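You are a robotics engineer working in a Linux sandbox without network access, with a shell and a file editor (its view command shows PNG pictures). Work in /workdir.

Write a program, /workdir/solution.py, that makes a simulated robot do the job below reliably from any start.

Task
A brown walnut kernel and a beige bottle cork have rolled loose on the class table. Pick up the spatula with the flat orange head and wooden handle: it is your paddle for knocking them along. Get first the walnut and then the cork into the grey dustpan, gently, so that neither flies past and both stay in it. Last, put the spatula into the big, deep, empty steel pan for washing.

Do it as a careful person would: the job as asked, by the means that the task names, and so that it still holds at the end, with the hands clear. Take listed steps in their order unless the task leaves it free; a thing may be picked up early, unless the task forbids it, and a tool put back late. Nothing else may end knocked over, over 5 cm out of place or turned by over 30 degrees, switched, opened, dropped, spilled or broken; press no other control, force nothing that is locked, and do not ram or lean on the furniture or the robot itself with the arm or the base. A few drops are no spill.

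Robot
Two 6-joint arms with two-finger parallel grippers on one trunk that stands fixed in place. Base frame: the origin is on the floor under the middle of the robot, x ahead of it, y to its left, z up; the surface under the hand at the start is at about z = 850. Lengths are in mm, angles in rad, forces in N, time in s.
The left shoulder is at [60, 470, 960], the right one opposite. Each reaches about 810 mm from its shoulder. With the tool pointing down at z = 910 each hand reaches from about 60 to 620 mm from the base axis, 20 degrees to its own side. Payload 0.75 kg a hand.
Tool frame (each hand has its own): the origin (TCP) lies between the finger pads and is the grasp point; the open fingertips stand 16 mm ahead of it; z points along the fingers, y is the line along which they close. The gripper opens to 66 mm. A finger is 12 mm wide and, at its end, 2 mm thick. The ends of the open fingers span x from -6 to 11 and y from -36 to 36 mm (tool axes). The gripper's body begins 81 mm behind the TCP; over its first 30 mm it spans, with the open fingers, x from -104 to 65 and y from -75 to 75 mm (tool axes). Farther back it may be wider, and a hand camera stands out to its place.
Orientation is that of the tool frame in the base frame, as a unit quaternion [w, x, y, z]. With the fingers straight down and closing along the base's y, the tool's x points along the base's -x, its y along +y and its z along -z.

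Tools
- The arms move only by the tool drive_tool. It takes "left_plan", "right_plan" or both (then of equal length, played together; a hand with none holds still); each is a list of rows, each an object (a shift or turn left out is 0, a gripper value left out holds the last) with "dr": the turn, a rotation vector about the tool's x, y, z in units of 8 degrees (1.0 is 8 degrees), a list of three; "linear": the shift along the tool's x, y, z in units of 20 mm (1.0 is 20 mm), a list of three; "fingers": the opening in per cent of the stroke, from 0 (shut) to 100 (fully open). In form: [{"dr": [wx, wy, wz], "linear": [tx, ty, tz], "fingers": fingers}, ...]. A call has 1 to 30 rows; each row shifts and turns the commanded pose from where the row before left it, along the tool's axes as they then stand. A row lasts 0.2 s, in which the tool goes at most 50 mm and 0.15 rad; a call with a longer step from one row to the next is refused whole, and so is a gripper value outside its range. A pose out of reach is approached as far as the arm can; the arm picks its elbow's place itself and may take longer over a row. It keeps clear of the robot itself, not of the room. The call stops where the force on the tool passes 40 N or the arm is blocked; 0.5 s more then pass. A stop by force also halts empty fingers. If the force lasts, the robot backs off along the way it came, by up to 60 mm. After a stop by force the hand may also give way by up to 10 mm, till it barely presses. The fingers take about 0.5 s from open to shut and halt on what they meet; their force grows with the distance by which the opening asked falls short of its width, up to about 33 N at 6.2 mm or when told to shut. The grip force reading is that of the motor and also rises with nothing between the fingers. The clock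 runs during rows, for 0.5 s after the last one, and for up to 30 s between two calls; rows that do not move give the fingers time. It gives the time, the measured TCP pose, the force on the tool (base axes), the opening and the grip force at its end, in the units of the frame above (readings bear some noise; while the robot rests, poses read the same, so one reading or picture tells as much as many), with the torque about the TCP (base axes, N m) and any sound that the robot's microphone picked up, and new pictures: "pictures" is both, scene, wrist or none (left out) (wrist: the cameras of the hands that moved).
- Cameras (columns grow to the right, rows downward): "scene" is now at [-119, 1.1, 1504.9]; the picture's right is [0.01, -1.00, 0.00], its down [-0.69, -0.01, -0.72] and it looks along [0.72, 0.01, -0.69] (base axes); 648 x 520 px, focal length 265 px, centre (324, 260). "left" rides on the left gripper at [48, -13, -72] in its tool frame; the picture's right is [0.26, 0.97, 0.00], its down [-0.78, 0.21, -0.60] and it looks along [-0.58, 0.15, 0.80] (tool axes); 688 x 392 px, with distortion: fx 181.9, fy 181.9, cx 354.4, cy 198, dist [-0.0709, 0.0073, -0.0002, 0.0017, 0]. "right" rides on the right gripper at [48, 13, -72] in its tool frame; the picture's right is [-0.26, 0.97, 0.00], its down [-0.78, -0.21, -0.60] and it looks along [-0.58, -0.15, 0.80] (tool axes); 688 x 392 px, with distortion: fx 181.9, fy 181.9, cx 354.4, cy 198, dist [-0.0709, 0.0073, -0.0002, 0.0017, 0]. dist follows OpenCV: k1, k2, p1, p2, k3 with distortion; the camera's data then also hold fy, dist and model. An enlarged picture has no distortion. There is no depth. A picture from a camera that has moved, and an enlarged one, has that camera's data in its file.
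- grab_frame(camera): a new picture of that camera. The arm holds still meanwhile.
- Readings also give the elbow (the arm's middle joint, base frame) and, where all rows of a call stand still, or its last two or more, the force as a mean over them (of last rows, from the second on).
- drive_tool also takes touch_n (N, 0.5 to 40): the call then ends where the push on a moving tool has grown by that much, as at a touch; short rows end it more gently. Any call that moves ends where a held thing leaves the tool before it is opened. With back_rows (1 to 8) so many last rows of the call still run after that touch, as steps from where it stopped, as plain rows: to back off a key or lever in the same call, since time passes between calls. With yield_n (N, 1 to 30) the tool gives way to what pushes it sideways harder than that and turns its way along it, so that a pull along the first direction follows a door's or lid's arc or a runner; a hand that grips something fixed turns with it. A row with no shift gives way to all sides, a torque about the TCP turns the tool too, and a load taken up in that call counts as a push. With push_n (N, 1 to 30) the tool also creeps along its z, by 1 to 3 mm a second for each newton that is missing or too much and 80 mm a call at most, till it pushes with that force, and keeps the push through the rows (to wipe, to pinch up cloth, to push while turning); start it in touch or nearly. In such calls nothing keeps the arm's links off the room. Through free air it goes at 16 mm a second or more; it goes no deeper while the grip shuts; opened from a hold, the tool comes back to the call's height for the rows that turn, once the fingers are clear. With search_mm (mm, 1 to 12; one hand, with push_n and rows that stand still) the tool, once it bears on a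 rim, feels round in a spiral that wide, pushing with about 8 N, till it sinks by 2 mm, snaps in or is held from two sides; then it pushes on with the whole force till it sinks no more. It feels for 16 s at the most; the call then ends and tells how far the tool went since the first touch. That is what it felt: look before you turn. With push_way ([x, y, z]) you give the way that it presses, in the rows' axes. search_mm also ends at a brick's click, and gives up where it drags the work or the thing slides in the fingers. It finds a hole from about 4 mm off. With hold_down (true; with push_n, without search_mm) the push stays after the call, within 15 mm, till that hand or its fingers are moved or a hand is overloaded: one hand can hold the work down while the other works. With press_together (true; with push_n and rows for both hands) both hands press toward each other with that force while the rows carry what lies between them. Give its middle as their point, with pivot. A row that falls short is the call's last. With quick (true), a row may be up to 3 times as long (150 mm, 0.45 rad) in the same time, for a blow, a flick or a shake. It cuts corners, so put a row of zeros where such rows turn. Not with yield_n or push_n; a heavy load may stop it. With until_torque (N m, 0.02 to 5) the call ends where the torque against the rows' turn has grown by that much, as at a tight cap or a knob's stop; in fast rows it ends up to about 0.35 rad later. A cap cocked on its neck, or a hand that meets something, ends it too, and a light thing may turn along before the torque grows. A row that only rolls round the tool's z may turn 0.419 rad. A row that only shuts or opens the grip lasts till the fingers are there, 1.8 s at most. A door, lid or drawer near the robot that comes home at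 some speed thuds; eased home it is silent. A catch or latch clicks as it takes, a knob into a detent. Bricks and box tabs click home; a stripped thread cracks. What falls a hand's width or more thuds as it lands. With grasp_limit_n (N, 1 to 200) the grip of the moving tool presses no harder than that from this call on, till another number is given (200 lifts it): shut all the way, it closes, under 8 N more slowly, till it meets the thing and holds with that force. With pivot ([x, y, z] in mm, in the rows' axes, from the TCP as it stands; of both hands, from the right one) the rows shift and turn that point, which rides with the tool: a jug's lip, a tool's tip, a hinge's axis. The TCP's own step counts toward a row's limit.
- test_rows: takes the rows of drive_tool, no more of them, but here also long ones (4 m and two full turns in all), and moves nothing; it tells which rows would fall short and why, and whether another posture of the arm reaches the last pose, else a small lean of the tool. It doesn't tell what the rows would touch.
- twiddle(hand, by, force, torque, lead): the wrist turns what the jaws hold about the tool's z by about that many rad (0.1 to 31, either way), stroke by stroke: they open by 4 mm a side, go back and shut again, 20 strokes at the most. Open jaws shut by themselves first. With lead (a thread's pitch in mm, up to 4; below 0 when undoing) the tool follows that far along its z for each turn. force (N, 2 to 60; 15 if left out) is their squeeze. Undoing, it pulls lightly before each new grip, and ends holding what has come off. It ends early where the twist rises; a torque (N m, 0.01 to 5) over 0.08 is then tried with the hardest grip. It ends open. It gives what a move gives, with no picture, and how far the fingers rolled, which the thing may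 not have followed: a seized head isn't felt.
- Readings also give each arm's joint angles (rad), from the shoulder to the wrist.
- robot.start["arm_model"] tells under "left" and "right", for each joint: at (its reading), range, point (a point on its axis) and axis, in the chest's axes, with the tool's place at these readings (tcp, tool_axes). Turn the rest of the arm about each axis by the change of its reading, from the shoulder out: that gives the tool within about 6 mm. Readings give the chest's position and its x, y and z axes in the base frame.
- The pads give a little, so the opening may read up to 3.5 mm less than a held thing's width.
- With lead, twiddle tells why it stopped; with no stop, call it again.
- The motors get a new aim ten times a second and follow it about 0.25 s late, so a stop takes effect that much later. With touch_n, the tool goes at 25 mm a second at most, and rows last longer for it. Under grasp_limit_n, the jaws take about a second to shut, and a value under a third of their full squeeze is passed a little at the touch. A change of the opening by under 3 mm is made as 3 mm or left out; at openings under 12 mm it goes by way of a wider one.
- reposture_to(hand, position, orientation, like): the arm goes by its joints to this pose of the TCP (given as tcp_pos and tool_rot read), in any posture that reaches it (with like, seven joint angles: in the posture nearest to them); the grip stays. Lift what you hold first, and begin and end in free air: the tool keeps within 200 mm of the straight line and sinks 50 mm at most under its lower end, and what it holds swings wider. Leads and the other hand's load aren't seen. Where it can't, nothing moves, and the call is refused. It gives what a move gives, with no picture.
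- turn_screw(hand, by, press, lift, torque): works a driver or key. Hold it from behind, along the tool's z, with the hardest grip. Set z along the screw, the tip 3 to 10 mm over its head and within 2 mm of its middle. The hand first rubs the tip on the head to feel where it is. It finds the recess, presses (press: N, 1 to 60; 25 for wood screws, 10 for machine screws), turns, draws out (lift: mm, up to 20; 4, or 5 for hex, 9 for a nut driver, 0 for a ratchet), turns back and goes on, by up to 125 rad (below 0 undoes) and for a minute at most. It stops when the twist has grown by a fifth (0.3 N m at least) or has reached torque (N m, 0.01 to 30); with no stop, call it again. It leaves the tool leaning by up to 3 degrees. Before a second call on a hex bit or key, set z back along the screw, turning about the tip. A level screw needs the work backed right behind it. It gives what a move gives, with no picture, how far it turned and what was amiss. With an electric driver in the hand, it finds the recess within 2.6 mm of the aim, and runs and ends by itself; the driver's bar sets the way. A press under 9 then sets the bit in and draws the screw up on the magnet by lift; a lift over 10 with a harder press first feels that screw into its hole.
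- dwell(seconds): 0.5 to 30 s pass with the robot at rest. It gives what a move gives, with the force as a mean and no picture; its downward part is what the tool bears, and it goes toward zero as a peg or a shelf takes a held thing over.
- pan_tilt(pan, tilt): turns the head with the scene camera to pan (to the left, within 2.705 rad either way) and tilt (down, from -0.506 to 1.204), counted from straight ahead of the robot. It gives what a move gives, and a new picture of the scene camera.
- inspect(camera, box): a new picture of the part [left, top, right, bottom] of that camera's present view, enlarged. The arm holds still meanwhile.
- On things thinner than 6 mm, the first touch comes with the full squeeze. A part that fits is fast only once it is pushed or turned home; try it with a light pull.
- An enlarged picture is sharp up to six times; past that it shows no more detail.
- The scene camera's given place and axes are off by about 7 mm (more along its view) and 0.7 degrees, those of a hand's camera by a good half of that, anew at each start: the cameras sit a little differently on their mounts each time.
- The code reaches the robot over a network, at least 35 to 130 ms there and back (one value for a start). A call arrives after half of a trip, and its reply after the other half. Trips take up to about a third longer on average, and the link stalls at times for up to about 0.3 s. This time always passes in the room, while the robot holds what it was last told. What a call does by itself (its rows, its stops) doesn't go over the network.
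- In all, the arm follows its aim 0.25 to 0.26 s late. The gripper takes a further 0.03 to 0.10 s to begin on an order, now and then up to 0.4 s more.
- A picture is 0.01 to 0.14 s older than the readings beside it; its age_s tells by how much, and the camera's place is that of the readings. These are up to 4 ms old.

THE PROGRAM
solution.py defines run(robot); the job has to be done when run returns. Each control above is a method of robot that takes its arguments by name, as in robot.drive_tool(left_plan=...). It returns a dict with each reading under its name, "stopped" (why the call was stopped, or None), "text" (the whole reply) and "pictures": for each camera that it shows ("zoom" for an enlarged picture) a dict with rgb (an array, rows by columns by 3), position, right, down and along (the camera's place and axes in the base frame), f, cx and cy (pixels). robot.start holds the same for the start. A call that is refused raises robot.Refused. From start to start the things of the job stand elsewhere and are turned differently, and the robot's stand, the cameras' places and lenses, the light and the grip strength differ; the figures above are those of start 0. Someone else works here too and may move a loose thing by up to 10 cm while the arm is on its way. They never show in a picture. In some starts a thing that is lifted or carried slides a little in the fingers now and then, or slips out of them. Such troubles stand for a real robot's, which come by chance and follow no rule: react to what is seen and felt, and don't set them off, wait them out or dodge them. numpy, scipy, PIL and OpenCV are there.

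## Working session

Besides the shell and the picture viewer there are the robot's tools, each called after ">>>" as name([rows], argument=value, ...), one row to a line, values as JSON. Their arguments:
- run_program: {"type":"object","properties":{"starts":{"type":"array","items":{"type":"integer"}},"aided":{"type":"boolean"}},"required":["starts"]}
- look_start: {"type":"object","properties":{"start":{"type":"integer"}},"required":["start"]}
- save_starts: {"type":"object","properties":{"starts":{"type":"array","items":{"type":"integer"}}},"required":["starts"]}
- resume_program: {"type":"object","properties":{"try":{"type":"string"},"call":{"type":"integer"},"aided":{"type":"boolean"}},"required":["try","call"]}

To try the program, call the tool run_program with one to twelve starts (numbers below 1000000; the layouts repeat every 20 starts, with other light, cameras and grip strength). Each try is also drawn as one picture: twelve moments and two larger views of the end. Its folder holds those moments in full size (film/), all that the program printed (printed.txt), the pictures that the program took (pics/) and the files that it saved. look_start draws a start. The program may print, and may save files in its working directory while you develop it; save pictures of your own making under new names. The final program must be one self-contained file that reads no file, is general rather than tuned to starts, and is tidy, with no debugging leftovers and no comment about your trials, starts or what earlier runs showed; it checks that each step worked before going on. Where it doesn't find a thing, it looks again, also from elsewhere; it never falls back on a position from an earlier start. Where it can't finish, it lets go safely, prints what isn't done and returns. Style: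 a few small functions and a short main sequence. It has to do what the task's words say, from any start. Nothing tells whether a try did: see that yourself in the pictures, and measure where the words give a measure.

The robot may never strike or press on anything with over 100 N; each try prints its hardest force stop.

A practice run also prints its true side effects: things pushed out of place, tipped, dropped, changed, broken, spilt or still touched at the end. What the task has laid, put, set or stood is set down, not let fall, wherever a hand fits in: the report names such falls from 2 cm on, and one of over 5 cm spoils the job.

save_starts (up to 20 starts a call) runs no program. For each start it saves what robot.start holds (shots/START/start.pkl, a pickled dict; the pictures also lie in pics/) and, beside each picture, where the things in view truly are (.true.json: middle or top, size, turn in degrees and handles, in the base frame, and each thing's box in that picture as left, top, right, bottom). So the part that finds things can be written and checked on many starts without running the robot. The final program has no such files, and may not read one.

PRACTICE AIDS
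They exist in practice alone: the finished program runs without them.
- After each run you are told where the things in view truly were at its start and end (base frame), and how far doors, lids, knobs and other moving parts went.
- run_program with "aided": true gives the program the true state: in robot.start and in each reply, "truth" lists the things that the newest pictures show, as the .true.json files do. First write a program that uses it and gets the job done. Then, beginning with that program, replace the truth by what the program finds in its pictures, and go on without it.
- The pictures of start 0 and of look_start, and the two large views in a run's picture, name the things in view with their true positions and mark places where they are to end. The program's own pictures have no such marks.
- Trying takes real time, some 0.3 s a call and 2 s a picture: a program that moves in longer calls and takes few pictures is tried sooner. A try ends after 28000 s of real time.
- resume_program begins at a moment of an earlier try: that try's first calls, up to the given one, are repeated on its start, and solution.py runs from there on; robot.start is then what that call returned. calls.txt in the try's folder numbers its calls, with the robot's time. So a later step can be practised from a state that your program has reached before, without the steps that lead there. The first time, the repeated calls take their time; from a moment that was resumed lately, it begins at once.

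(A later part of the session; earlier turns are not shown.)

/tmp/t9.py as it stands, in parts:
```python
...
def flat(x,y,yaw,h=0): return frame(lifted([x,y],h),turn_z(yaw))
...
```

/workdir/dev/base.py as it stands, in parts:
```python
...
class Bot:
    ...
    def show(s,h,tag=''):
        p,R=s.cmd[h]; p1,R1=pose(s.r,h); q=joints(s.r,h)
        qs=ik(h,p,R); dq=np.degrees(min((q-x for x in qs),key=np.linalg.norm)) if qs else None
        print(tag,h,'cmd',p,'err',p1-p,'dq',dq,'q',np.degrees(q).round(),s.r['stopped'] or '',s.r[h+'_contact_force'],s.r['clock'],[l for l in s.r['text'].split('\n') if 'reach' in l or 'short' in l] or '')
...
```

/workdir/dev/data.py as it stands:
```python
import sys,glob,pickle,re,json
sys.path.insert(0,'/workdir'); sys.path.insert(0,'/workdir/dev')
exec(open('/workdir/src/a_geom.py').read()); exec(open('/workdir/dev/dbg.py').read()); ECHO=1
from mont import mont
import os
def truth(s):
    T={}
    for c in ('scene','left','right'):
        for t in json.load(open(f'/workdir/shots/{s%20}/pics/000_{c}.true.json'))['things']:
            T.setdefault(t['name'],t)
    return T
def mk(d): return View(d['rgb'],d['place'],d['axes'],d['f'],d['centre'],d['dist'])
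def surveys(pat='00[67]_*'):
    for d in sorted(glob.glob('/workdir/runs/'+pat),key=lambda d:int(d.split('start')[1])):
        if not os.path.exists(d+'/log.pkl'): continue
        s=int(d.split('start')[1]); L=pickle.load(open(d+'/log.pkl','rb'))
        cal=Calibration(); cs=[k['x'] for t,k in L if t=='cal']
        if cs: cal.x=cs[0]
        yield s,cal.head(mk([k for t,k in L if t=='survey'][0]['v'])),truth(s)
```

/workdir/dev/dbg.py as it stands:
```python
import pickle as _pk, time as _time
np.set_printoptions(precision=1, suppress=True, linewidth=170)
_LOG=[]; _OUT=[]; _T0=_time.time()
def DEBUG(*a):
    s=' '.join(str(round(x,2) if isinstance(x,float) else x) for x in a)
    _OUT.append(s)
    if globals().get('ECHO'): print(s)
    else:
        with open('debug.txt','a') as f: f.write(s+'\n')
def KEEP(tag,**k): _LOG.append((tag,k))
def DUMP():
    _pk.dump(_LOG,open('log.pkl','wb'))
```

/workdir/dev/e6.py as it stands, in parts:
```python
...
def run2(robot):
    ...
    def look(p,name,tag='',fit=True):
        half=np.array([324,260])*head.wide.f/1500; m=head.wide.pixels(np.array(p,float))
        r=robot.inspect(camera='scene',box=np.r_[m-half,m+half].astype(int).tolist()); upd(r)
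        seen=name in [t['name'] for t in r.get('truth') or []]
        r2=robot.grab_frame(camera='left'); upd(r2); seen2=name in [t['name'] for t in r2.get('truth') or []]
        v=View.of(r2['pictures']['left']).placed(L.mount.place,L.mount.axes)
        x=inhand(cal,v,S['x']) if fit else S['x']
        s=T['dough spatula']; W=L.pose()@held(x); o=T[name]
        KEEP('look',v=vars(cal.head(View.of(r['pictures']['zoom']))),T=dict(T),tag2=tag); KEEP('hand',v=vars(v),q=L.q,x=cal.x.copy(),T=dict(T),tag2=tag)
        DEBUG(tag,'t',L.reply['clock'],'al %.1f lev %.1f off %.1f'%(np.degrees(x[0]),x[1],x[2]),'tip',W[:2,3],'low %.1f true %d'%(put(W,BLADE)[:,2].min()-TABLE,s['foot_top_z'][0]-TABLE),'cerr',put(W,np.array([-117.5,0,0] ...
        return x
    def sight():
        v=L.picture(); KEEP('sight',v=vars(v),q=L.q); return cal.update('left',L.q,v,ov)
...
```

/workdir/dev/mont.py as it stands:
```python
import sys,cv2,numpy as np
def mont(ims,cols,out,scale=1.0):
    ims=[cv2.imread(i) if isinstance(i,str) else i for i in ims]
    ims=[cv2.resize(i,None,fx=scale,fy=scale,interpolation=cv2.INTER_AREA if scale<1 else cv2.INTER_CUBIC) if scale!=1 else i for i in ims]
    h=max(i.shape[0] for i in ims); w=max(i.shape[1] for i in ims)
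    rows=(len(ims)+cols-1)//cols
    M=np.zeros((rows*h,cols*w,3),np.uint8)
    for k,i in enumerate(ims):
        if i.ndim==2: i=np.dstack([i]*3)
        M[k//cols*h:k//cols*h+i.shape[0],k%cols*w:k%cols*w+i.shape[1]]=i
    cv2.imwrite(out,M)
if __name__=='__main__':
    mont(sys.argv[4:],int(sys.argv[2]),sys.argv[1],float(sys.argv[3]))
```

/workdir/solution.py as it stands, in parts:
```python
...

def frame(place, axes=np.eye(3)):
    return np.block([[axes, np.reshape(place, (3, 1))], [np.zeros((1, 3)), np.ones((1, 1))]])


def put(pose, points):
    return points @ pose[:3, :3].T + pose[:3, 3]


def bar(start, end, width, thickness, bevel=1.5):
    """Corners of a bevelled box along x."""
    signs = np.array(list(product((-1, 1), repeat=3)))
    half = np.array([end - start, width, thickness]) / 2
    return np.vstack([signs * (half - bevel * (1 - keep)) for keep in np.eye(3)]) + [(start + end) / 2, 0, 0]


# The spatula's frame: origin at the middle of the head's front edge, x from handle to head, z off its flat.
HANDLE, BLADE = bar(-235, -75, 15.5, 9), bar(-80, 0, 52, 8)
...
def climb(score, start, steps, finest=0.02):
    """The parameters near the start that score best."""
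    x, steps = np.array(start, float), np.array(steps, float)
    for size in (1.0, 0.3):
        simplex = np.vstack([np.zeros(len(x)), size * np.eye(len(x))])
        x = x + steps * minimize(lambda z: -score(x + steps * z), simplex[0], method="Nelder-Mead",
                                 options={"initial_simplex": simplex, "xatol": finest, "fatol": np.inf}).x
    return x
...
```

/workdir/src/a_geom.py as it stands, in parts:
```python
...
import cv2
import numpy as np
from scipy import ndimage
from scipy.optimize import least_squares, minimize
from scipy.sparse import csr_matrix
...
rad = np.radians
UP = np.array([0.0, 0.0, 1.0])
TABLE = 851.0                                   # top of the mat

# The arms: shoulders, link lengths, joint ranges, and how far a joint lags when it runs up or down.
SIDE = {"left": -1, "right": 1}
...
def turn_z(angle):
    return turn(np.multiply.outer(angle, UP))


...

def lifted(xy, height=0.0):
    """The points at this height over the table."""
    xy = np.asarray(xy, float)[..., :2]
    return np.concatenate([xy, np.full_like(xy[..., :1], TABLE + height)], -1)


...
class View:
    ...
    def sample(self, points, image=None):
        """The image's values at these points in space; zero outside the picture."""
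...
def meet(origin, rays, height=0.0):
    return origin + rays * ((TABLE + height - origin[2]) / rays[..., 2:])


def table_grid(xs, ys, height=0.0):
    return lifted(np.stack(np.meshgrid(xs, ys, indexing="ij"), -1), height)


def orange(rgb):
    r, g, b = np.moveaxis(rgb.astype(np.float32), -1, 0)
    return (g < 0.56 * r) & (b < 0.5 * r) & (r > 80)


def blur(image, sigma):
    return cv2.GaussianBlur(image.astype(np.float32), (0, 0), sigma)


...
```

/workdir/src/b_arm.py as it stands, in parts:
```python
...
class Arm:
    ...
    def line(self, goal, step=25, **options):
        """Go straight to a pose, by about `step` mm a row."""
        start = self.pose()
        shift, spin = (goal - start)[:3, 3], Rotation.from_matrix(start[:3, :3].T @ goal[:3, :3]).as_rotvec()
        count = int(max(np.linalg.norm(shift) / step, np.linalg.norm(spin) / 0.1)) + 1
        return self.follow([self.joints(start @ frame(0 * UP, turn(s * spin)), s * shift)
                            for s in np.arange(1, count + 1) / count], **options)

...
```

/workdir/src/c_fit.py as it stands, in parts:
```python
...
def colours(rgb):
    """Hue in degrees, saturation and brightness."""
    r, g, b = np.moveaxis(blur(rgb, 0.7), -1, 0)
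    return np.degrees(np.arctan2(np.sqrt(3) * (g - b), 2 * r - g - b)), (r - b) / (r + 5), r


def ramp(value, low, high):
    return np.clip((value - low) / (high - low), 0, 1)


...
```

View /workdir/v/a.png

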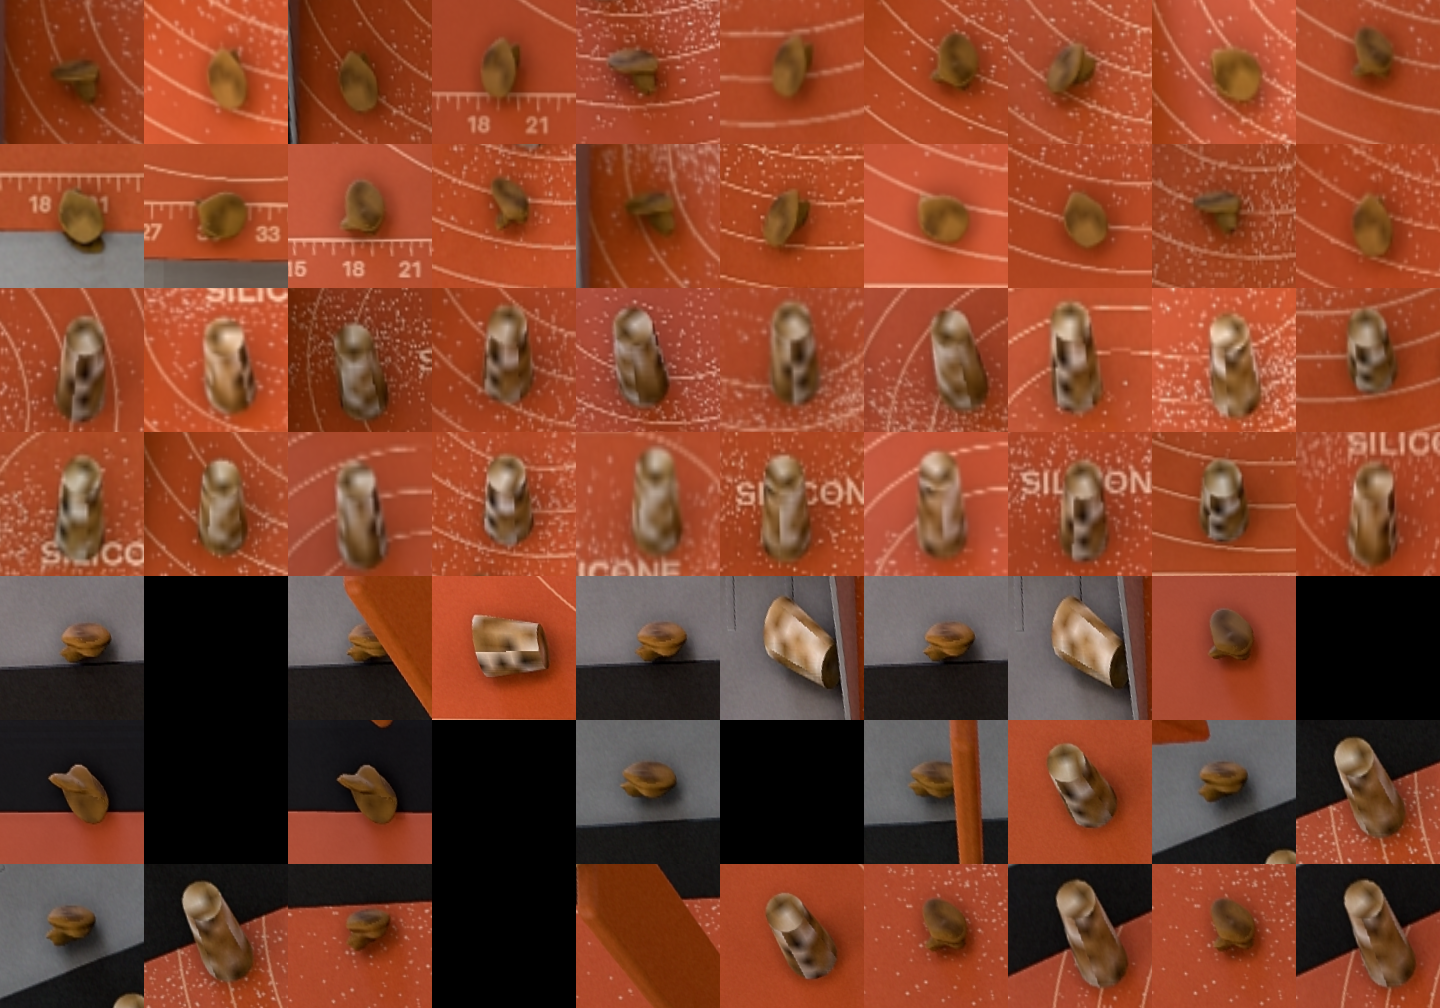

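```bash
cd /workdir && cat > /tmp/v3.py <<'E'
exec(open('/workdir/dev/data.py').read()); exec(open('/workdir/src/c_fit.py').read())
np.set_printoptions(precision=2)
S=pickle.load(open('/tmp/surv.pkl','rb'))
items=[(s,mk(S[s][0]),S[s][1]) for s in S]
for s in (49,69,89,109):
    L=pickle.load(open(f'runs/009_start{s}/log.pkl','rb'))
    A=[k for t,k in L if t=='look' and k['tag2'] in('after','final')]
    items+=[(s,mk(k['v']),k['T']) for k in (A[0],A[-1])]
for s,v,T in items:
    m=np.median(v.rgb[orange(v.rgb)],0); mh,ms,mb=(float(c[0,0]) for c in colours(m[None,None]))
    out='%d mat %.1f %.2f %d'%(s,mh,ms,mb)
    for n in ('walnut kernel','bottle cork'):
        p=T[n]['centre']; g=table_grid(p[0]+np.arange(-34,34.),p[1]+np.arange(-30,25.),p[2]-TABLE); im=v.sample(g)
        h,sa,b=colours(im); w=ramp(h-mh,6,12)*ramp(h,62,52)*ramp(sa,0.2,0.3)*ramp(b,20,35)
        k=blur(w,3)>0.5
        if k.sum()<10: out+=' | none'; continue
        ls=(blur(w*sa,4)/(blur(w,4)+1e-3))[k]
        out+=' | a%4d hue %s sat %s rel %s br %.2f'%(k.sum(),np.percentile(h[k]-mh,[15,50]).round(),np.percentile(ls,[10,50,90]),np.percentile(ls,[10,50,90])/ms,np.median(b[k])/mb)
    print(out)
E
python3 /tmp/v3.py
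```

```text
20 mat 13.7 0.75 164 | a 279 hue [12. 16.] sat [0.71 0.76 0.84] rel [0.95 1.02 1.12] br 0.54 | a 801 hue [10. 13.] sat [0.41 0.51 0.64] rel [0.55 0.68 0.86] br 0.70
21 mat 13.2 0.74 216 | a 410 hue [14. 17.] sat [0.7  0.72 0.73] rel [0.96 0.98 0.99] br 0.70 | a 774 hue [12. 15.] sat [0.42 0.5  0.66] rel [0.58 0.68 0.9 ] br 0.74
22 mat 14.4 0.78 153 | a 424 hue [14. 17.] sat [0.73 0.75 0.76] rel [0.93 0.95 0.97] br 0.70 | a 787 hue [11. 14.] sat [0.41 0.49 0.62] rel [0.52 0.63 0.8 ] br 0.72
23 mat 13.2 0.75 169 | a 376 hue [14. 17.] sat [0.69 0.7  0.73] rel [0.92 0.94 0.98] br 0.69 | a 781 hue [11. 14.] sat [0.43 0.53 0.71] rel [0.58 0.71 0.95] br 0.67
24 mat 11.3 0.71 172 | a 268 hue [11. 16.] sat [0.55 0.7  0.81] rel [0.78 0.98 1.14] br 0.61 | a 777 hue [13. 16.] sat [0.43 0.51 0.73] rel [0.61 0.71 1.02] br 0.67
25 mat 13.3 0.75 172 | a 390 hue [13. 17.] sat [0.69 0.71 0.75] rel [0.92 0.94 1.  ] br 0.70 | a 873 hue [12. 15.] sat [0.42 0.51 0.62] rel [0.55 0.67 0.82] br 0.71
26 mat 15.3 0.79 170 | a 388 hue [14. 16.] sat [0.74 0.75 0.81] rel [0.93 0.94 1.02] br 0.64 | a 763 hue [11. 13.] sat [0.45 0.52 0.71] rel [0.56 0.66 0.9 ] br 0.71
27 mat 13.9 0.74 196 | a 327 hue [13. 15.] sat [0.58 0.66 0.77] rel [0.79 0.89 1.05] br 0.59 | a 829 hue [11. 14.] sat [0.41 0.5  0.66] rel [0.55 0.68 0.9 ] br 0.64
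28 mat 13.6 0.73 206 | a 485 hue [15. 19.] sat [0.73 0.74 0.76] rel [0.99 1.01 1.03] br 0.69 | a 854 hue [13. 15.] sat [0.41 0.54 0.65] rel [0.56 0.74 0.88] br 0.69
29 mat 14.5 0.76 167 | a 320 hue [13. 14.] sat [0.66 0.69 0.78] rel [0.87 0.91 1.03] br 0.64 | a 701 hue [12. 14.] sat [0.4  0.47 0.62] rel [0.53 0.62 0.82] br 0.68
30 mat 15.0 0.74 177 | a 535 hue [17. 20.] sat [0.64 0.66 0.68] rel [0.86 0.9  0.93] br 0.67 | a 860 hue [14. 18.] sat [0.38 0.48 0.63] rel [0.52 0.65 0.86] br 0.68
31 mat 13.5 0.72 177 | a 448 hue [16. 21.] sat [0.74 0.78 0.8 ] rel [1.03 1.09 1.11] br 0.66 | a 847 hue [14. 17.] sat [0.41 0.47 0.61] rel [0.57 0.66 0.85] br 0.75
32 mat 12.5 0.70 177 | a 392 hue [15. 18.] sat [0.63 0.65 0.76] rel [0.89 0.93 1.08] br 0.65 | a 748 hue [12. 15.] sat [0.38 0.45 0.66] rel [0.54 0.64 0.93] br 0.71
33 mat 13.4 0.74 186 | a 280 hue [13. 16.] sat [0.66 0.69 0.76] rel [0.9  0.93 1.03] br 0.60 | a 567 hue [12. 15.] sat [0.41 0.51 0.66] rel [0.56 0.69 0.9 ] br 0.66
34 mat 13.3 0.72 181 | a 344 hue [12. 18.] sat [0.72 0.81 0.86] rel [1.01 1.13 1.2 ] br 0.52 | a 911 hue [13. 15.] sat [0.38 0.45 0.59] rel [0.53 0.64 0.82] br 0.74
35 mat 14.6 0.78 172 | a 364 hue [13. 16.] sat [0.69 0.71 0.78] rel [0.88 0.91 1.  ] br 0.70 | a 905 hue [11. 14.] sat [0.44 0.5  0.59] rel [0.56 0.64 0.75] br 0.79
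36 mat 12.3 0.70 199 | a 447 hue [15. 19.] sat [0.71 0.74 0.75] rel [1.01 1.05 1.06] br 0.68 | a 766 hue [11. 14.] sat [0.42 0.51 0.59] rel [0.61 0.72 0.84] br 0.74
37 mat 13.3 0.76 175 | a 412 hue [14. 17.] sat [0.71 0.72 0.73] rel [0.93 0.95 0.96] br 0.73 | a 699 hue [10. 13.] sat [0.41 0.5  0.62] rel [0.54 0.65 0.82] br 0.70
38 mat 14.5 0.74 166 | a 227 hue [12. 17.] sat [0.6  0.7  0.77] rel [0.81 0.94 1.03] br 0.62 | a 660 hue [11. 15.] sat [0.42 0.48 0.65] rel [0.56 0.64 0.87] br 0.66
39 mat 13.1 0.77 170 | a 422 hue [14. 17.] sat [0.74 0.75 0.76] rel [0.95 0.97 0.99] br 0.76 | a 828 hue [12. 15.] sat [0.47 0.55 0.73] rel [0.6  0.72 0.95] br 0.78
49 mat 12.7 0.75 197 | a 445 hue [15. 17.] sat [0.72 0.74 0.81] rel [0.95 0.98 1.08] br 0.61 | none
49 mat 12.2 0.74 197 | a 312 hue [12. 18.] sat [0.61 0.69 0.75] rel [0.82 0.94 1.01] br 0.57 | a1104 hue [14. 16.] sat [0.38 0.43 0.57] rel [0.51 0.58 0.77] br 0.83
69 mat 10.9 0.69 162 | a 373 hue [12. 15.] sat [0.51 0.62 0.78] rel [0.74 0.89 1.13] br 0.59 | none
69 mat 11.1 0.69 159 | a 506 hue [15. 20.] sat [0.57 0.73 0.78] rel [0.83 1.06 1.13] br 0.61 | none
89 mat 14.4 0.75 171 | a 442 hue [15. 18.] sat [0.71 0.73 0.81] rel [0.95 0.98 1.08] br 0.59 | none
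89 mat 13.8 0.73 172 | a 352 hue [15. 19.] sat [0.5  0.67 0.73] rel [0.69 0.92 1.  ] br 0.56 | a 973 hue [12. 15.] sat [0.41 0.57 0.69] rel [0.56 0.78 0.95] br 0.65
109 mat 13.9 0.77 166 | a 239 hue [11. 15.] sat [0.64 0.74 0.8 ] rel [0.83 0.96 1.04] br 0.61 | none
109 mat 13.2 0.75 169 | a 370 hue [13. 15.] sat [0.64 0.72 0.82] rel [0.86 0.96 1.1 ] br 0.57 | a1055 hue [11. 14.] sat [0.41 0.56 0.7 ] rel [0.55 0.75 0.94] br 0.66
```

```bash
cd /workdir && cp /tmp/surv.pkl dev/surv.pkl && cat > src/c_fit.py <<'E'


# ---------------------------------------------------------------- shapes

def bar(start, end, width, thickness, height=0.0, bevel=1.5):
    """Corners of a bevelled box along x."""
    signs = np.array(list(product((-1, 1), repeat=3)))
    half = np.array([end - start, width, thickness]) / 2
    return np.vstack([signs * (half - bevel * (1 - keep)) for keep in np.eye(3)]) + [(start + end) / 2, 0, height]


def dashes(*paths, count=12):
    """Short pieces (pairs of points) of these polylines."""
    points = [np.linspace(a, b, count + 1) for path in paths for a, b in zip(path[:-1], path[1:])]
    return np.concatenate([np.stack([p[:-1], p[1:]], 1) for p in points])


# The spatula's frame: origin at the middle of the head's front edge, x from handle to head, z off its flat.
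HANDLE, BLADE = bar(-235, -76, 15, 9), bar(-80, 0, 52, 8)
BLADE_EDGES = dashes([(-80, 8, 3), (-80, 26, 3), (0, 26, 3), (0, -26, 3), (-80, -26, 3), (-80, -8, 3)])
# The dustpan's frame: origin on the table under the middle of the lip's edge, x inward. The pan's: under its middle.
DUSTPAN_EDGES = dashes([(0, -120, 0), (0, 120, 0)], [(45, -120, 5), (45, 120, 5)],
                       [(14, -120, 7), (162, -120, 49), (212, -120, 49), (212, 120, 49), (162, 120, 49), (14, 120, 7)])
PAN_EDGES = dashes([(129, 97, 100), (-129, 97, 100), (-129, -97, 100), (129, -97, 100), (129, 97, 100)])
PAN = bar(-132, 132, 200, 100, 50)


# ---------------------------------------------------------------- finding things in pictures

def ramp(value, low, high):
    return np.clip((value - low) / (high - low), 0, 1)


def climb(score, start, steps, finest=0.03):
    """The parameters near the start that score best."""
    x, steps = np.array(start, float), np.array(steps, float)
    for size in (1.0, 0.3):
        simplex = np.vstack([np.zeros(len(x)), size * np.eye(len(x))])
        x = x + steps * minimize(lambda z: -score(x + steps * z), simplex[0], method="Nelder-Mead",
                                 options={"initial_simplex": simplex, "xatol": finest, "fatol": np.inf}).x
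    return x


def nudge(score, pose, size=3.0):
    """The best pose near this one, shifted and turned on the table."""
    def moved(x):
        return pose @ frame([x[0], x[1], 0], turn_z(x[2]))
    return moved(climb(lambda x: score(moved(x)), np.zeros(3), size * np.array([1, 1, 0.007])))


class Sight:
    """A view with what its pixels look like, each from 0 to 1, taking the mat's colour as the measure."""
    TOP = table_grid(np.arange(-140.0, 1240, 3), np.arange(-690.0, 690, 3))

    def __init__(self, view):
        self.view = view
        r, g, b = np.moveaxis(blur(view.rgb, 0.7), -1, 0)
        hue, saturation = np.degrees(np.arctan2(1.732 * (g - b), 2 * r - g - b)), (r - b) / (r + 5)
        mat = orange(view.rgb)
        hue, saturation, light = hue - np.median(hue[mat]), saturation / np.median(saturation[mat]), r / np.median(r[mat])
        self.brown = ramp(hue, 7, 13) * ramp(hue, 48, 38) * ramp(saturation, 0.27, 0.42) * ramp(light, 0.13, 0.22)
        self.rich, self.dark = ramp(saturation, 0.72, 0.92), ramp(light, 0.5, 0.33)
        self.grey = ramp(saturation, 0.45, 0.25) * (r > 0)
        self.mat = ramp(hue, 5, 3) * ramp(saturation, 0.6, 0.75)
        self.sums = np.pad(np.cumsum(2 * self.brown - 1 + 0.9 * self.dark * (1 - self.brown), 1), ((1, 1), (1, 0)))
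        self.slopes = [np.dstack(np.gradient(blur(np.log(view.rgb + 15.0), s) * s, axis=(1, 0))) for s in (2.5, 1.3)]

    def wood(self, corners):
        """Wooden pixels less other pixels within the outline of a convex solid."""
        pixels = self.view.pixels(corners)
        hull = pixels[cv2.convexHull(pixels.astype(np.float32), returnPoints=False)[:, 0]]
        edges = np.roll(hull, -1, 0) - hull
        x, y = (hull + edges * ((np.arange(24) + 0.5) / 24)[:, None, None]).T
        return ndimage.map_coordinates(self.sums, [y + 1, x + 0.5], order=1, mode="nearest").mean(1) @ edges[:, 1]

    def edges(self, pieces, fine=True):
        """How much the picture changes across these pieces of line."""
        along = np.diff(self.view.pixels(pieces), axis=1)[:, 0]
        along /= np.linalg.norm(along, axis=1, keepdims=True) + 1e-9
        slope = self.view.sample(pieces.mean(1), self.slopes[fine])
        across = np.linalg.norm(slope[:, :3] * along[:, 1:] - slope[:, 3:] * along[:, :1], axis=1)
        return np.mean(across / (across + 0.2))

    def outline(self, pieces, pose):
        """The pose near this one at which the pieces lie on edges."""
        for fine in (False, True):
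            pose = nudge(lambda p: self.edges(put(p, pieces), fine), pose, 1.5 if fine else 5)
        return pose

    def outside(self, corners, margin):
        """A picture that is 1 but for the outline of a convex solid."""
        mask = np.ones(self.brown.shape, np.float32)
        hull = cv2.convexHull(self.view.pixels(corners).astype(np.int32))
        return cv2.polylines(cv2.fillConvexPoly(mask, hull, 0), [hull], True, 0, 2 * margin)

    def search(self, height, between, boxes):
        """The flat pose at which the boxes (picture, from x, to x, width) sum up highest."""
        tops = [self.view.sample(self.TOP + UP * height, box[0]) for box in boxes]
        tops.append(np.where((self.TOP[..., 0] > between[0]) & (self.TOP[..., 0] < between[1]), 0.0, -9.0))
        boxes, size, found = boxes + [(None, -2, 2, 3)], self.TOP.shape[:2], []
        for degrees in range(0, 360, 4):
            spin = cv2.getRotationMatrix2D((230, 230), -degrees, 1)
            score = sum(np.roll(cv2.blur(cv2.warpAffine(top, spin, size), (round(width / 3), round((end - start) / 3))),
                                -round((start + end) / 6), 0) for top, (_, start, end, width) in zip(tops, boxes))
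            i, j = np.unravel_index(score.argmax(), size)
            place = self.TOP[230, 230] + turn_z(rad(degrees)) @ [3 * i - 690, 3 * j - 690, 0]
            found.append((score[i, j], frame(place, turn_z(rad(degrees)))))
        return max(found, key=lambda f: f[0])[1]


def mat_edges(sight):
    """The near and the far edge of the mat."""
    xs = np.arange(150.0, 950, 2)
    rows = sight.view.sample(table_grid(xs, np.arange(-250.0, 400, 5)), sight.mat).mean(1) > 0.15
    runs = ndimage.label(ndimage.binary_closing(rows, iterations=4))[0]
    return xs[runs == np.bincount(runs, runs > 0).argmax()][[0, -1]]


def find_dustpan(sight, between):
    """By its black lip with the grey floor behind it."""
    pose = sight.search(5, between, [(sight.dark, 0, 45, 240), (-0.7 * sight.dark, -30, 125, 270), (sight.grey, 45, 200, 240),
                                     (-0.5 * sight.grey, 0, 200, 300)])
    pose = sight.outline(DUSTPAN_EDGES, pose)
    DEBUG('dustpan', sight.edges(put(pose, DUSTPAN_EDGES)))
    return pose if sight.edges(put(pose, DUSTPAN_EDGES)) > 0.38 else None


def find_pan(sight, between, dustpan):
    """By its rim around a grey opening."""
    grey = sight.grey * sight.outside(put(dustpan, DUSTPAN_EDGES[:, 0]), 3)
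    change = np.linalg.norm(sight.slopes[1], axis=-1)
    change = change / (change + 0.2)
    pose = sight.search(100, between, [(grey, -123, 123, 183), (-0.4 * grey, -150, 150, 237),
                                       (8 * change, -135, 135, 207), (-6.45 * change, -123, 123, 183)])
    pose = sight.outline(PAN_EDGES, pose)
    DEBUG('pan', sight.edges(put(pose, PAN_EDGES)))
    return pose if sight.edges(put(pose, PAN_EDGES)) > 0.38 else None


def fit_spatula(sight, pose):
    """The lying spatula near this pose, and how well it matches, from about -1 to 1."""
    def score(p):
        corners = sight.view.pixels(put(p, HANDLE)).astype(np.float32)
        wood = sight.wood(put(p, HANDLE)) / (cv2.contourArea(cv2.convexHull(corners)) + 1)
        return (sight.wood(put(p, HANDLE)) / size + sight.edges(put(p, BLADE_EDGES))) / 1.4
    size = cv2.contourArea(cv2.convexHull(sight.view.pixels(put(pose, HANDLE)).astype(np.float32))) + 1
    pose = nudge(score, pose, 4)
    return pose, score(pose)


def find_spatula(sight, between):
    """By its straight wooden handle, with the head at one end of it."""
    middle = sight.search(7, between, [(sight.brown, -78, 78, 15), (-sight.brown, -96, 96, 57)])
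    pose, match = max((fit_spatula(sight, middle @ frame([155 * way, 0, 4.5], turn_z(np.pi * (way < 0)))) for way in (1, -1)),
                      key=lambda fit: sight.edges(put(fit[0], BLADE_EDGES)))
    DEBUG('spatula', match, [round(float(sight.edges(put(fit_spatula(sight, middle @ frame([155 * way, 0, 4.5], turn_z(np.pi * (way < 0))))[0], BLADE_EDGES))),2) for way in (1, -1)])
    return pose if match > 0.45 else None


def find_things(sight, between, hidden):
    """Where the walnut (rich brown) and the cork (pale brown) lie; None for one that doesn't show."""
    grid = table_grid(np.arange(*between), np.arange(-450.0, 600), 10)
    brown = sight.view.sample(grid, sight.brown * np.prod([sight.outside(solid, 4) for solid in hidden], 0))
    rich = brown * sight.view.sample(grid, sight.rich)
    blobs = ndimage.label(blur(brown, 3) > 0.45)[0]
    small = (np.bincount(blobs.ravel()) < 2400)[blobs]
    scores = {"walnut": blur(2 * rich - brown, 6) * small, "cork": blur(brown - rich, 6) * small}
    peaks = {name: np.unravel_index(s.argmax(), s.shape) for name, s in scores.items() if s.max() > 0.25}
    DEBUG('things', {n: round(float(s.max()), 2) for n, s in scores.items()})
    things = dict.fromkeys(scores)
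    for name, peak in peaks.items():
        points = grid[blobs == blobs[peak]]
        gaps = {other: np.linalg.norm(points - grid[p], axis=1) - RADIUS[other] for other, p in peaks.items()}
        middle = points[gaps[name] <= np.min(list(gaps.values()), 0)].mean(0)
        things[name] = lifted(meet(sight.view.place, middle - sight.view.place, HEIGHT[name] / 2))
    return things
E
python3 - <<'E'
s=open('/workdir/src/a_geom.py').read()
s=s.replace('''def lifted(xy''','''def frame(place, axes=np.eye(3)):
    return np.block([[axes, np.reshape(place, (3, 1))], [np.zeros((1, 3)), np.ones((1, 1))]])


def put(pose, points):
    return points @ pose[:3, :3].T + pose[:3, 3]


def lifted(xy''',1)
s=s.replace('''TABLE = 851.0                                   # top of the mat
''','''TABLE = 851.0                                   # top of the mat
RADIUS, HEIGHT = {"walnut": 14, "cork": 15}, {"walnut": 16, "cork": 29}
''')
s=s.replace("import numpy as np\n","import numpy as np\nfrom numpy.linalg import inv, norm\n")
open('/workdir/src/a_geom.py','w').write(s)
E
cat > dev/t_scene.py <<'E'
exec(open('/workdir/dev/data.py').read()); exec(open('/workdir/src/c_fit.py').read())
import time
S=pickle.load(open('/workdir/dev/surv.pkl','rb'))
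def yaw(P): return np.degrees(np.arctan2(P[1,0],P[0,0]))
def wrap(a,p=360): return (a+p/2)%p-p/2
ECHO=1
def DEBUG(*a): OUT.append(' '.join(str(round(float(x),2) if isinstance(x,(float,np.floating)) else x) for x in a))
for s,(v,T) in S.items():
    OUT=[]; t0=time.time(); si=Sight(mk(v)); near,far=mat_edges(si)
    D=find_dustpan(si,(near-60,far)); P=find_pan(si,(near,far),D); Sp=find_spatula(si,(near-50,far))
    th=find_things(si,(near-45,far+10),[put(P,PAN),put(Sp,HANDLE),put(Sp,BLADE)])
    e=[]
    for X,n,off,a,per in((D,'dustpan',171.5,180,360),(P,'deep steel pan',0,0,180),(Sp,'dough spatula',-117.5,0,360)):
        e.append(np.r_[(put(X,np.array([off,0,0]))-T[n]['centre'])[:2],wrap(yaw(X)+a-T[n]['yaw'],per)].round().astype(int))
    print(s,near,far,*e,*[(th[k]-T[n]['centre'])[:2].round().astype(int) for k,n in(('walnut','walnut kernel'),('cork','bottle cork'))],'|',*OUT,round(time.time()-t0,1))
E
python3 dev/t_scene.py
```

```text
20 296.0 830.0 [-4 -4  1] [ -6 -10   0] [-5 -4  0] [276 294] [-5 -4] | dustpan 0.64 pan 0.6 spatula 1.02 [0.5, 0.18] things {'walnut': 0.97, 'cork': 0.59} 2.1
21 246.0 750.0 [-3 -7  1] [ 5 -9  0] [ 1 -6  0] [369 314] [-4 -5] | dustpan 0.61 pan 0.58 spatula 0.95 [0.33, 0.21] things {'walnut': 1.0, 'cork': 0.75} 1.7
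22 248.0 772.0 [-3 -4  0] [-6  4  0] [-2  4  0] [306 286] [-7  0] | dustpan 0.67 pan 0.65 spatula 0.94 [0.46, 0.13] things {'walnut': 0.99, 'cork': 0.61} 1.7
23 302.0 842.0 [ 6 -1 -1] [ 0 -8  0] [-1 -1 -1] [452 253] [ 3 -2] | dustpan 0.65 pan 0.49 spatula 1.09 [0.14, 0.54] things {'walnut': 0.99, 'cork': 0.61} 1.7
24 298.0 846.0 [2 9 0] [ 7 -4  0] [-1  2  0] [431 475] [-1  4] | dustpan 0.56 pan 0.66 spatula 1.16 [0.5, 0.1] things {'walnut': 0.96, 'cork': 0.61} 1.9
25 352.0 888.0 [ 3 -2 -1] [ 3 -5  1] [-1 -2  1] [412 396] [2 0] | dustpan 0.61 pan 0.63 spatula 1.68 [0.32, 0.04] things {'walnut': 0.99, 'cork': 0.71} 1.8
26 248.0 782.0 [  4 -13  -1] [ -6 -12  -1] [-2 -8  0] [367 288] [ -2 -11] | dustpan 0.68 pan 0.67 spatula 0.92 [0.43, 0.22] things {'walnut': 0.97, 'cork': 0.61} 1.6
27 298.0 838.0 [0 5 0] [ 1 -3  0] [-1  2  1] [324 326] [230 209] | dustpan 0.61 pan 0.6 spatula 1.08 [0.53, 0.15] things {'walnut': 0.97, 'cork': 0.64} 1.7
28 396.0 930.0 [-1 -7 -1] [-8 -7 -1] [-3 -3  0] [309 300] [-4 -5] | dustpan 0.65 pan 0.63 spatula 0.97 [0.07, 0.51] things {'walnut': 0.99, 'cork': 0.68} 1.6
29 256.0 784.0 [ 5 -6  0] [7 1 1] [5 2 0] [396 309] [ 4 -1] | dustpan 0.64 pan 0.62 spatula 1.01 [0.53, 0.16] things {'walnut': 1.0, 'cork': 0.67} 1.5
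30 300.0 832.0 [ 1 -8  0] [-7 -4  0] [-1 -1 -1] [-5 -5] [-4 -4] | dustpan 0.69 pan 0.67 spatula 1.01 [0.15, 0.49] things {'walnut': 0.71, 'cork': 0.6} 1.7
31 298.0 830.0 [  2 -10  -1] [-14   2  -1] [-2  0 -2] [458 350] [-3 -3] | dustpan 0.67 pan 0.58 spatula 1.03 [0.42, 0.04] things {'walnut': 0.98, 'cork': 0.74} 1.8
32 300.0 822.0 [-1 -6  0] [-8  5  0] [0 6 0] [428 236] [-8  1] | dustpan 0.59 pan 0.57 spatula 0.98 [0.46, 0.14] things {'walnut': 0.96, 'cork': 0.71} 1.8
33 254.0 784.0 [ 1 -5  0] [8 2 0] [ 3 -1  0] [375 340] [ 2 -4] | dustpan 0.67 pan 0.61 spatula 0.9 [0.16, 0.35] things {'walnut': 0.95, 'cork': 0.55} 2.0
34 302.0 834.0 [ 3 -7  0] [-2  0  0] [ 4 -3  0] [263 292] [-1 -4] | dustpan 0.67 pan 0.67 spatula 1.2 [0.22, 0.41] things {'walnut': 0.93, 'cork': 0.73} 1.9
35 346.0 908.0 [-4  1  1] [1 2 0] [0 3 0] [370 358] [-4  4] | dustpan 0.66 pan 0.61 spatula 0.93 [0.19, 0.49] things {'walnut': 1.0, 'cork': 0.7} 1.7
36 250.0 784.0 [ 1 -4  0] [-4 -5  0] [-1 -1  0] [421 319] [-1  0] | dustpan 0.61 pan 0.62 spatula 1.04 [0.19, 0.52] things {'walnut': 0.92, 'cork': 0.66} 1.8
37 300.0 828.0 [ 2 14  1] [-6  0  0] [0 1 0] [448 475] [-3  0] | dustpan 0.44 pan 0.67 spatula 0.99 [0.52, 0.15] things {'walnut': 0.93, 'cork': 0.62} 1.7
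38 254.0 780.0 [ 3 -2  0] [4 5 0] [5 2 0] [325 354] [2 0] | dustpan 0.68 pan 0.65 spatula 1.3 [0.35, 0.02] things {'walnut': 0.93, 'cork': 0.54} 1.6
39 346.0 882.0 [-4 -4  0] [-6 -5  0] [-6 -3  0] [363 318] [-6 -1] | dustpan 0.67 pan 0.67 spatula 0.99 [0.18, 0.49] things {'walnut': 0.95, 'cork': 0.66} 1.9
```

```bash
cd /workdir && python3 - <<'E'
s=open('/workdir/src/c_fit.py').read()
s=s.replace("self.mat = ramp(hue, 5, 3) * ramp(saturation, 0.6, 0.75)","self.mat = ramp(hue, 5, 3) * ramp(saturation, 0.6, 0.75) * ramp(light, 0.6, 0.8)\n        self.head = ramp(hue, 1.5, 3.5) * ramp(hue, 11, 8) * ramp(saturation, 0.8, 0.9)")
s=s.replace('''        for fine in (False, True):
            pose = nudge(lambda p: self.edges(put(p, pieces), fine), pose, 1.5 if fine else 5)
        return pose
''','''        def rough(p):
            return self.edges(put(p, pieces), False)
        pose = max((pose @ frame([x, y, 0], turn_z(a)) for x, y, a in product(*np.outer([3, 4, 0.015], np.arange(-3, 4)))), key=rough)
        return nudge(lambda p: self.edges(put(p, pieces)), nudge(rough, pose), 1.5)
''')
a=s.index('def fit_spatula'); b=s.index('def find_things')
s=s[:a]+'''def fit_spatula(sight, pose):
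    """The lying spatula near this pose, and how well it matches, up to about 1."""
    def score(p):
        head = sight.view.sample(put(p, BLADE_EDGES[:, 0] * 0.7 - [12, 0, 0]), sight.head).mean()
        return 0.5 * sight.wood(put(p, HANDLE)) / size + 0.7 * sight.edges(put(p, BLADE_EDGES)) + 0.2 * head
    size = cv2.contourArea(cv2.convexHull(sight.view.pixels(put(pose, HANDLE)).astype(np.float32))) + 1
    pose = nudge(score, pose, 4)
    DEBUG('fit', np.round([sight.wood(put(pose, HANDLE)) / size, sight.edges(put(pose, BLADE_EDGES)), sight.view.sample(put(pose, BLADE_EDGES[:, 0] * 0.7 - [12, 0, 0]), sight.head).mean()], 2).tolist())
    return score(pose), pose


def find_spatula(sight, between):
    """By its straight wooden handle, with the head at one end of it."""
    middle = sight.search(4.5, between, [(sight.brown, -78, 78, 15), (-sight.brown, -96, 96, 57)])
    fits = [fit_spatula(sight, middle @ frame([155 * way, 0, 0], turn_z(np.pi * (way < 0)))) for way in (1, -1)]
    match, pose = max(fits, key=lambda fit: fit[0])
    return pose if match > 0.55 else None


'''+s[b:]
s=s.replace("np.linalg.norm","norm")
open('/workdir/src/c_fit.py','w').write(s)
E
python3 dev/t_scene.py
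```

```text
20 296.0 796.0 [-4 -4  1] [-7 -4  0] [ 0 -5  0] [276 294] [-5 -4] | dustpan 0.64 pan 0.6 fit [0.85, 0.22, 0.0] fit [0.94, 0.51, 1.0] things {'walnut': 0.97, 'cork': 0.59} 2.1
21 246.0 748.0 [-3 -7  1] [ 5 -9  0] [ 1 -7  1] [369 314] [-4 -5] | dustpan 0.61 pan 0.58 fit [0.91, 0.54, 1.0] fit [0.98, 0.21, 0.0] things {'walnut': 1.0, 'cork': 0.75} 2.0
22 248.0 740.0 [-3 -4  0] [-6  4  0] [1 3 0] [306 286] [-7  0] | dustpan 0.67 pan 0.65 fit [0.87, 0.49, 1.0] fit [0.86, 0.13, 0.0] things {'walnut': 0.99, 'cork': 0.61} 2.1
23 302.0 808.0 [ 6 -1 -1] [ 0 -9  0] [ 2 -3 -1] [452 253] [ 3 -2] | dustpan 0.65 pan 0.48 fit [0.97, 0.54, 1.0] fit [0.98, 0.14, 0.04] things {'walnut': 0.99, 'cork': 0.61} 1.7
24 298.0 808.0 [2 9 0] [ 3 -5  0] [3 2 0] [357 396] [-1  4] | dustpan 0.56 pan 0.58 fit [1.11, 0.49, 1.0] fit [1.15, 0.07, 0.0] things {'walnut': 0.89, 'cork': 0.61} 1.8
25 352.0 854.0 [ 3 -2 -1] [ 3 -5  1] [ -74   -3 -180] [412 396] [2 0] | dustpan 0.61 pan 0.63 fit [0.99, 0.48, 1.0] fit [2.01, 0.19, 0.01] things {'walnut': 0.99, 'cork': 0.71} 2.2
26 250.0 750.0 [  4 -13  -1] [ -6 -12  -1] [ 2 -6  0] [367 288] [ -2 -11] | dustpan 0.68 pan 0.67 fit [0.88, 0.22, 0.0] fit [0.89, 0.55, 1.0] things {'walnut': 0.97, 'cork': 0.61} 2.0
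27 298.0 804.0 [0 5 0] [ 1 -3  0] [3 1 0] [324 326] [1 2] | dustpan 0.61 pan 0.6 fit [0.98, 0.53, 1.0] fit [0.99, 0.15, 0.0] things {'walnut': 0.97, 'cork': 0.62} 2.0
28 396.0 896.0 [-1 -7 -1] [-8 -7 -1] [ 1 -3  0] [308 299] [-4 -5] | dustpan 0.65 pan 0.63 fit [0.88, 0.08, 0.0] fit [0.83, 0.51, 1.0] things {'walnut': 0.99, 'cork': 0.68} 1.9
29 256.0 752.0 [ 5 -6  0] [7 1 1] [9 1 0] [396 309] [ 421 -268] | dustpan 0.64 pan 0.62 fit [0.9, 0.54, 1.0] fit [0.9, 0.16, 0.01] things {'walnut': 1.0, 'cork': 0.72} 1.7
30 300.0 796.0 [ 1 -8  0] [-7 -4  0] [ 3 -2 -1] [-5 -5] [-4 -4] | dustpan 0.69 pan 0.67 fit [0.94, 0.13, 0.01] fit [0.94, 0.51, 1.0] things {'walnut': 0.71, 'cork': 0.6} 1.7
31 298.0 796.0 [  2 -10  -1] [-12  -1  -2] [ 1 -1 -1] [458 350] [-3 -3] | dustpan 0.67 pan 0.62 fit [1.06, 0.45, 1.0] fit [1.07, 0.04, 0.0] things {'walnut': 0.98, 'cork': 0.74} 1.9
32 302.0 790.0 [-1 -6  0] [-11   9   0] [4 5 0] [428 236] [-8  1] | dustpan 0.59 pan 0.58 fit [0.93, 0.49, 1.0] fit [0.93, 0.14, 0.0] things {'walnut': 0.96, 'cork': 0.71} 2.1
33 254.0 750.0 [ 1 -5  0] [ 5 -3  0] [12 -3  0] [375 340] [ 2 -4] | dustpan 0.67 pan 0.65 fit [0.89, 0.15, 0.0] fit [0.93, 0.32, 0.93] things {'walnut': 0.95, 'cork': 0.55} 2.0
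34 302.0 800.0 [ 3 -7  0] [-2 -6  0] [ 7 -3  0] [263 292] [-1 -4] | dustpan 0.67 pan 0.68 fit [1.27, 0.21, 0.0] fit [1.2, 0.41, 1.0] things {'walnut': 0.93, 'cork': 0.73} 1.9
35 346.0 848.0 [-4  1  1] [0 2 0] [4 2 0] [370 358] [-4  4] | dustpan 0.66 pan 0.61 fit [0.82, 0.17, 0.0] fit [0.82, 0.5, 1.0] things {'walnut': 1.0, 'cork': 0.7} 1.9
36 250.0 750.0 [ 1 -4  0] [-4 -5  0] [ 2 -2  0] [421 319] [-1  0] | dustpan 0.61 pan 0.62 fit [0.94, 0.53, 1.0] fit [0.94, 0.19, 0.03] things {'walnut': 0.92, 'cork': 0.66} 1.8
37 300.0 794.0 [-1 -7  1] [-6  0  0] [3 0 0] [382 339] [-3  0] | dustpan 0.65 pan 0.67 fit [0.88, 0.16, 0.0] fit [0.89, 0.52, 1.0] things {'walnut': 0.91, 'cork': 0.62} 1.8
38 254.0 748.0 [ 3 -2  0] [4 5 0] [8 1 0] [349 -19] [2 0] | dustpan 0.68 pan 0.65 fit [1.46, 0.38, 1.0] fit [1.73, 0.04, 0.0] things {'walnut': 0.95, 'cork': 0.54} 2.1
39 346.0 844.0 [-4 -5  0] [-6 -5  0] [-2 -3  0] [363 318] [-6 -1] | dustpan 0.67 pan 0.67 fit [0.94, 0.19, 0.0] fit [0.88, 0.52, 1.0] things {'walnut': 0.95, 'cork': 0.66} 1.8
```

```bash
cd /workdir && python3 - <<'E'
s=open('/workdir/src/c_fit.py').read()
s=s.replace("((1, 1), (1, 0)))","((0, 0), (1, 0)))").replace("[y + 1, x + 0.5]","[y, x + 0.5]")
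s=s.replace('''PAN_EDGES = dashes([(129, 97, 100), (-129, 97, 100), (-129, -97, 100), (129, -97, 100), (129, 97, 100)])
PAN = bar(-132, 132, 200, 100, 50)''','''PAN_EDGES = dashes(*([(x, y, 100), (-x, y, 100), (-x, -y, 100), (x, -y, 100), (x, y, 100)] for x, y in ((129.5, 97), (124.5, 92))))
DUSTPAN, PAN = DUSTPAN_EDGES.reshape(-1, 3), bar(-132, 132, 200, 100, 50)''')
s=s.replace("put(dustpan, DUSTPAN_EDGES[:, 0])","put(dustpan, DUSTPAN)")
a=s.index('def find_things'); 
s=s[:a]+'''def find_things(sight, near, far, dustpan, hidden):
    """Where the walnut (rich brown) and the cork (pale brown) lie; None for one that doesn't show.

    They are sought on the mat, before it and in the dustpan, as bare steel farther off mirrors brown things.
    """
    grid = table_grid(np.arange(near - 45, far + 40), np.arange(-450.0, 600), 10)
    brown, rich, mat, away = (sight.view.sample(grid, picture) for picture in (
        sight.brown * np.prod([sight.outside(solid, 4) for solid in hidden], 0), sight.rich, sight.mat,
        sight.outside(put(dustpan, DUSTPAN), 15)))
    blobs = ndimage.label(blur(brown, 3) > 0.45)[0]
    likely = (blur(mat, 20) > 0.4) & (grid[..., 0] < far - 15) | (grid[..., 0] < near + 20) | (away < 0.5)
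    likely &= (np.bincount(blobs.ravel()) < 2400)[blobs]
    scores = {"walnut": blur(brown * (2 * rich - 1), 6) * likely, "cork": blur(brown * (1 - rich), 6) * likely}
    peaks = {name: np.unravel_index(s.argmax(), s.shape) for name, s in scores.items() if s.max() > 0.25}
    DEBUG('things', {n: (round(float(s.max()), 2), round(float((s * (blobs != blobs[np.unravel_index(s.argmax(), s.shape)])).max()), 2)) for n, s in scores.items()})
    things = dict.fromkeys(scores)
    for name, peak in peaks.items():
        points = grid[blobs == blobs[peak]]
        gaps = {other: norm(points - grid[p], axis=1) for other, p in peaks.items()}
        middle = points[gaps[name] <= np.min(list(gaps.values()), 0)].mean(0)
        things[name] = lifted(meet(sight.view.place, middle - sight.view.place, HEIGHT[name] / 2))
    return things
'''
open('/workdir/src/c_fit.py','w').write(s)
s=open('/workdir/dev/t_scene.py').read()
s=s.replace("find_things(si,(near-45,far+10),","find_things(si,near,far,D,")
open('/workdir/dev/t_scene.py','w').write(s)
E
python3 dev/t_scene.py | sed 's/fit \[[^]]*\]//g'
```

```text
20 296.0 796.0 [-4 -4  1] [-6 -4  0] [ 0 -5  0] [-7 -4] [-5 -4] | dustpan 0.64 pan 0.48   things {'walnut': (0.62, 0.44), 'cork': (0.59, 0.03)} 1.9
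21 246.0 748.0 [-3 -7  1] [-1 -3  0] [ 1 -7  1] [-7 -6] [-4 -5] | dustpan 0.61 pan 0.48   things {'walnut': (0.8, 0.36), 'cork': (0.75, 0.4)} 1.7
22 248.0 740.0 [-3 -4  0] [-7  7  0] [1 3 0] [-8  0] [-7  0] | dustpan 0.67 pan 0.6   things {'walnut': (0.77, 0.39), 'cork': (0.61, 0.04)} 1.7
23 302.0 808.0 [ 6 -1 -1] [-1 -4  0] [ 2 -3 -1] [-1  1] [ 3 -2] | dustpan 0.65 pan 0.42   things {'walnut': (0.76, 0.46), 'cork': (0.61, 0.33)} 1.5
24 298.0 808.0 [2 9 0] [ 3 -5  0] [3 2 0] [46 20] [7 7] | dustpan 0.56 pan 0.45   things {'walnut': (0.53, 0.49), 'cork': (0.61, 0.22)} 1.7
25 352.0 854.0 [ 3 -2 -1] [ 4 -6  0] [ -74   -3 -180] [-1  0] [2 0] | dustpan 0.61 pan 0.51   things {'walnut': (0.75, 0.45), 'cork': (0.71, 0.04)} 1.8
26 250.0 750.0 [  4 -13  -1] [-6 -6 -1] [ 2 -6  0] [  3 -11] [ -2 -11] | dustpan 0.68 pan 0.56   things {'walnut': (0.79, 0.3), 'cork': (0.61, 0.31)} 1.6
27 298.0 804.0 [0 5 0] [ 2 -5  0] [3 1 0] [324 326] [1 2] | dustpan 0.61 pan 0.45   things {'walnut': (0.47, 0.35), 'cork': (0.62, 0.58)} 1.6
28 396.0 896.0 [-1 -7 -1] [-7 -2 -1] [ 1 -3  0] [-4 -6] [-4 -5] | dustpan 0.65 pan 0.56   things {'walnut': (0.87, 0.48), 'cork': (0.68, 0.07)} 1.6
29 256.0 752.0 [ 5 -6  0] [6 5 0] [9 1 0] [ 6 -3] [ 4 -1] | dustpan 0.64 pan 0.48   things {'walnut': (0.56, 0.46), 'cork': (0.67, 0.11)} 1.8
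30 300.0 796.0 [ 1 -8  0] [-5 -4  0] [ 3 -2 -1] [-5 -5] [-4 -4] | dustpan 0.69 pan 0.51   things {'walnut': (0.71, 0.27), 'cork': (0.6, 0.18)} 1.8
31 298.0 796.0 [  2 -10  -1] [-10   0  -2] [ 1 -1 -1] [-3 -3] [-3 -3] | dustpan 0.67 pan 0.52   things {'walnut': (0.85, 0.47), 'cork': (0.74, 0.59)} 1.6
32 302.0 790.0 [-1 -6  0] [-9  9  0] [4 5 0] [ 1 -3] [-8  1] | dustpan 0.59 pan 0.6   things {'walnut': (0.74, 0.44), 'cork': (0.71, 0.26)} 1.6
33 254.0 750.0 [ 1 -5  0] [ 6 -3  0] [12 -3  0] [ 4 -3] [ 2 -4] | dustpan 0.67 pan 0.5   things {'walnut': (0.55, 0.29), 'cork': (0.55, 0.07)} 2.0
34 302.0 800.0 [ 3 -7  0] [0 0 0] [ 7 -3  0] [-1 -3] [-1 -4] | dustpan 0.67 pan 0.57   things {'walnut': (0.68, 0.13), 'cork': (0.73, 0.01)} 2.0
35 346.0 848.0 [-4  1  1] [6 7 1] [4 2 0] [-5  4] [-4  4] | dustpan 0.66 pan 0.48   things {'walnut': (0.6, 0.55), 'cork': (0.7, 0.59)} 2.1
36 250.0 750.0 [ 1 -4  0] [-3  1  0] [ 2 -2  0] [-4 -4] [-1  0] | dustpan 0.61 pan 0.52   things {'walnut': (0.85, 0.15), 'cork': (0.66, 0.29)} 2.1
37 300.0 794.0 [-1 -7  1] [-5  6  0] [3 0 0] [-5 -3] [-3  0] | dustpan 0.65 pan 0.53   things {'walnut': (0.82, 0.19), 'cork': (0.62, 0.02)} 1.8
38 254.0 748.0 [ 3 -2  0] [3 5 0] [8 1 0] [325 354] [2 0] | dustpan 0.68 pan 0.5   things {'walnut': (0.47, 0.42), 'cork': (0.54, 0.19)} 1.7
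39 346.0 844.0 [-4 -5  0] [-5 -4  0] [-2 -3  0] [-9 -2] [-6 -1] | dustpan 0.67 pan 0.55   things {'walnut': (0.8, 0.46), 'cork': (0.66, 0.45)} 1.8
```

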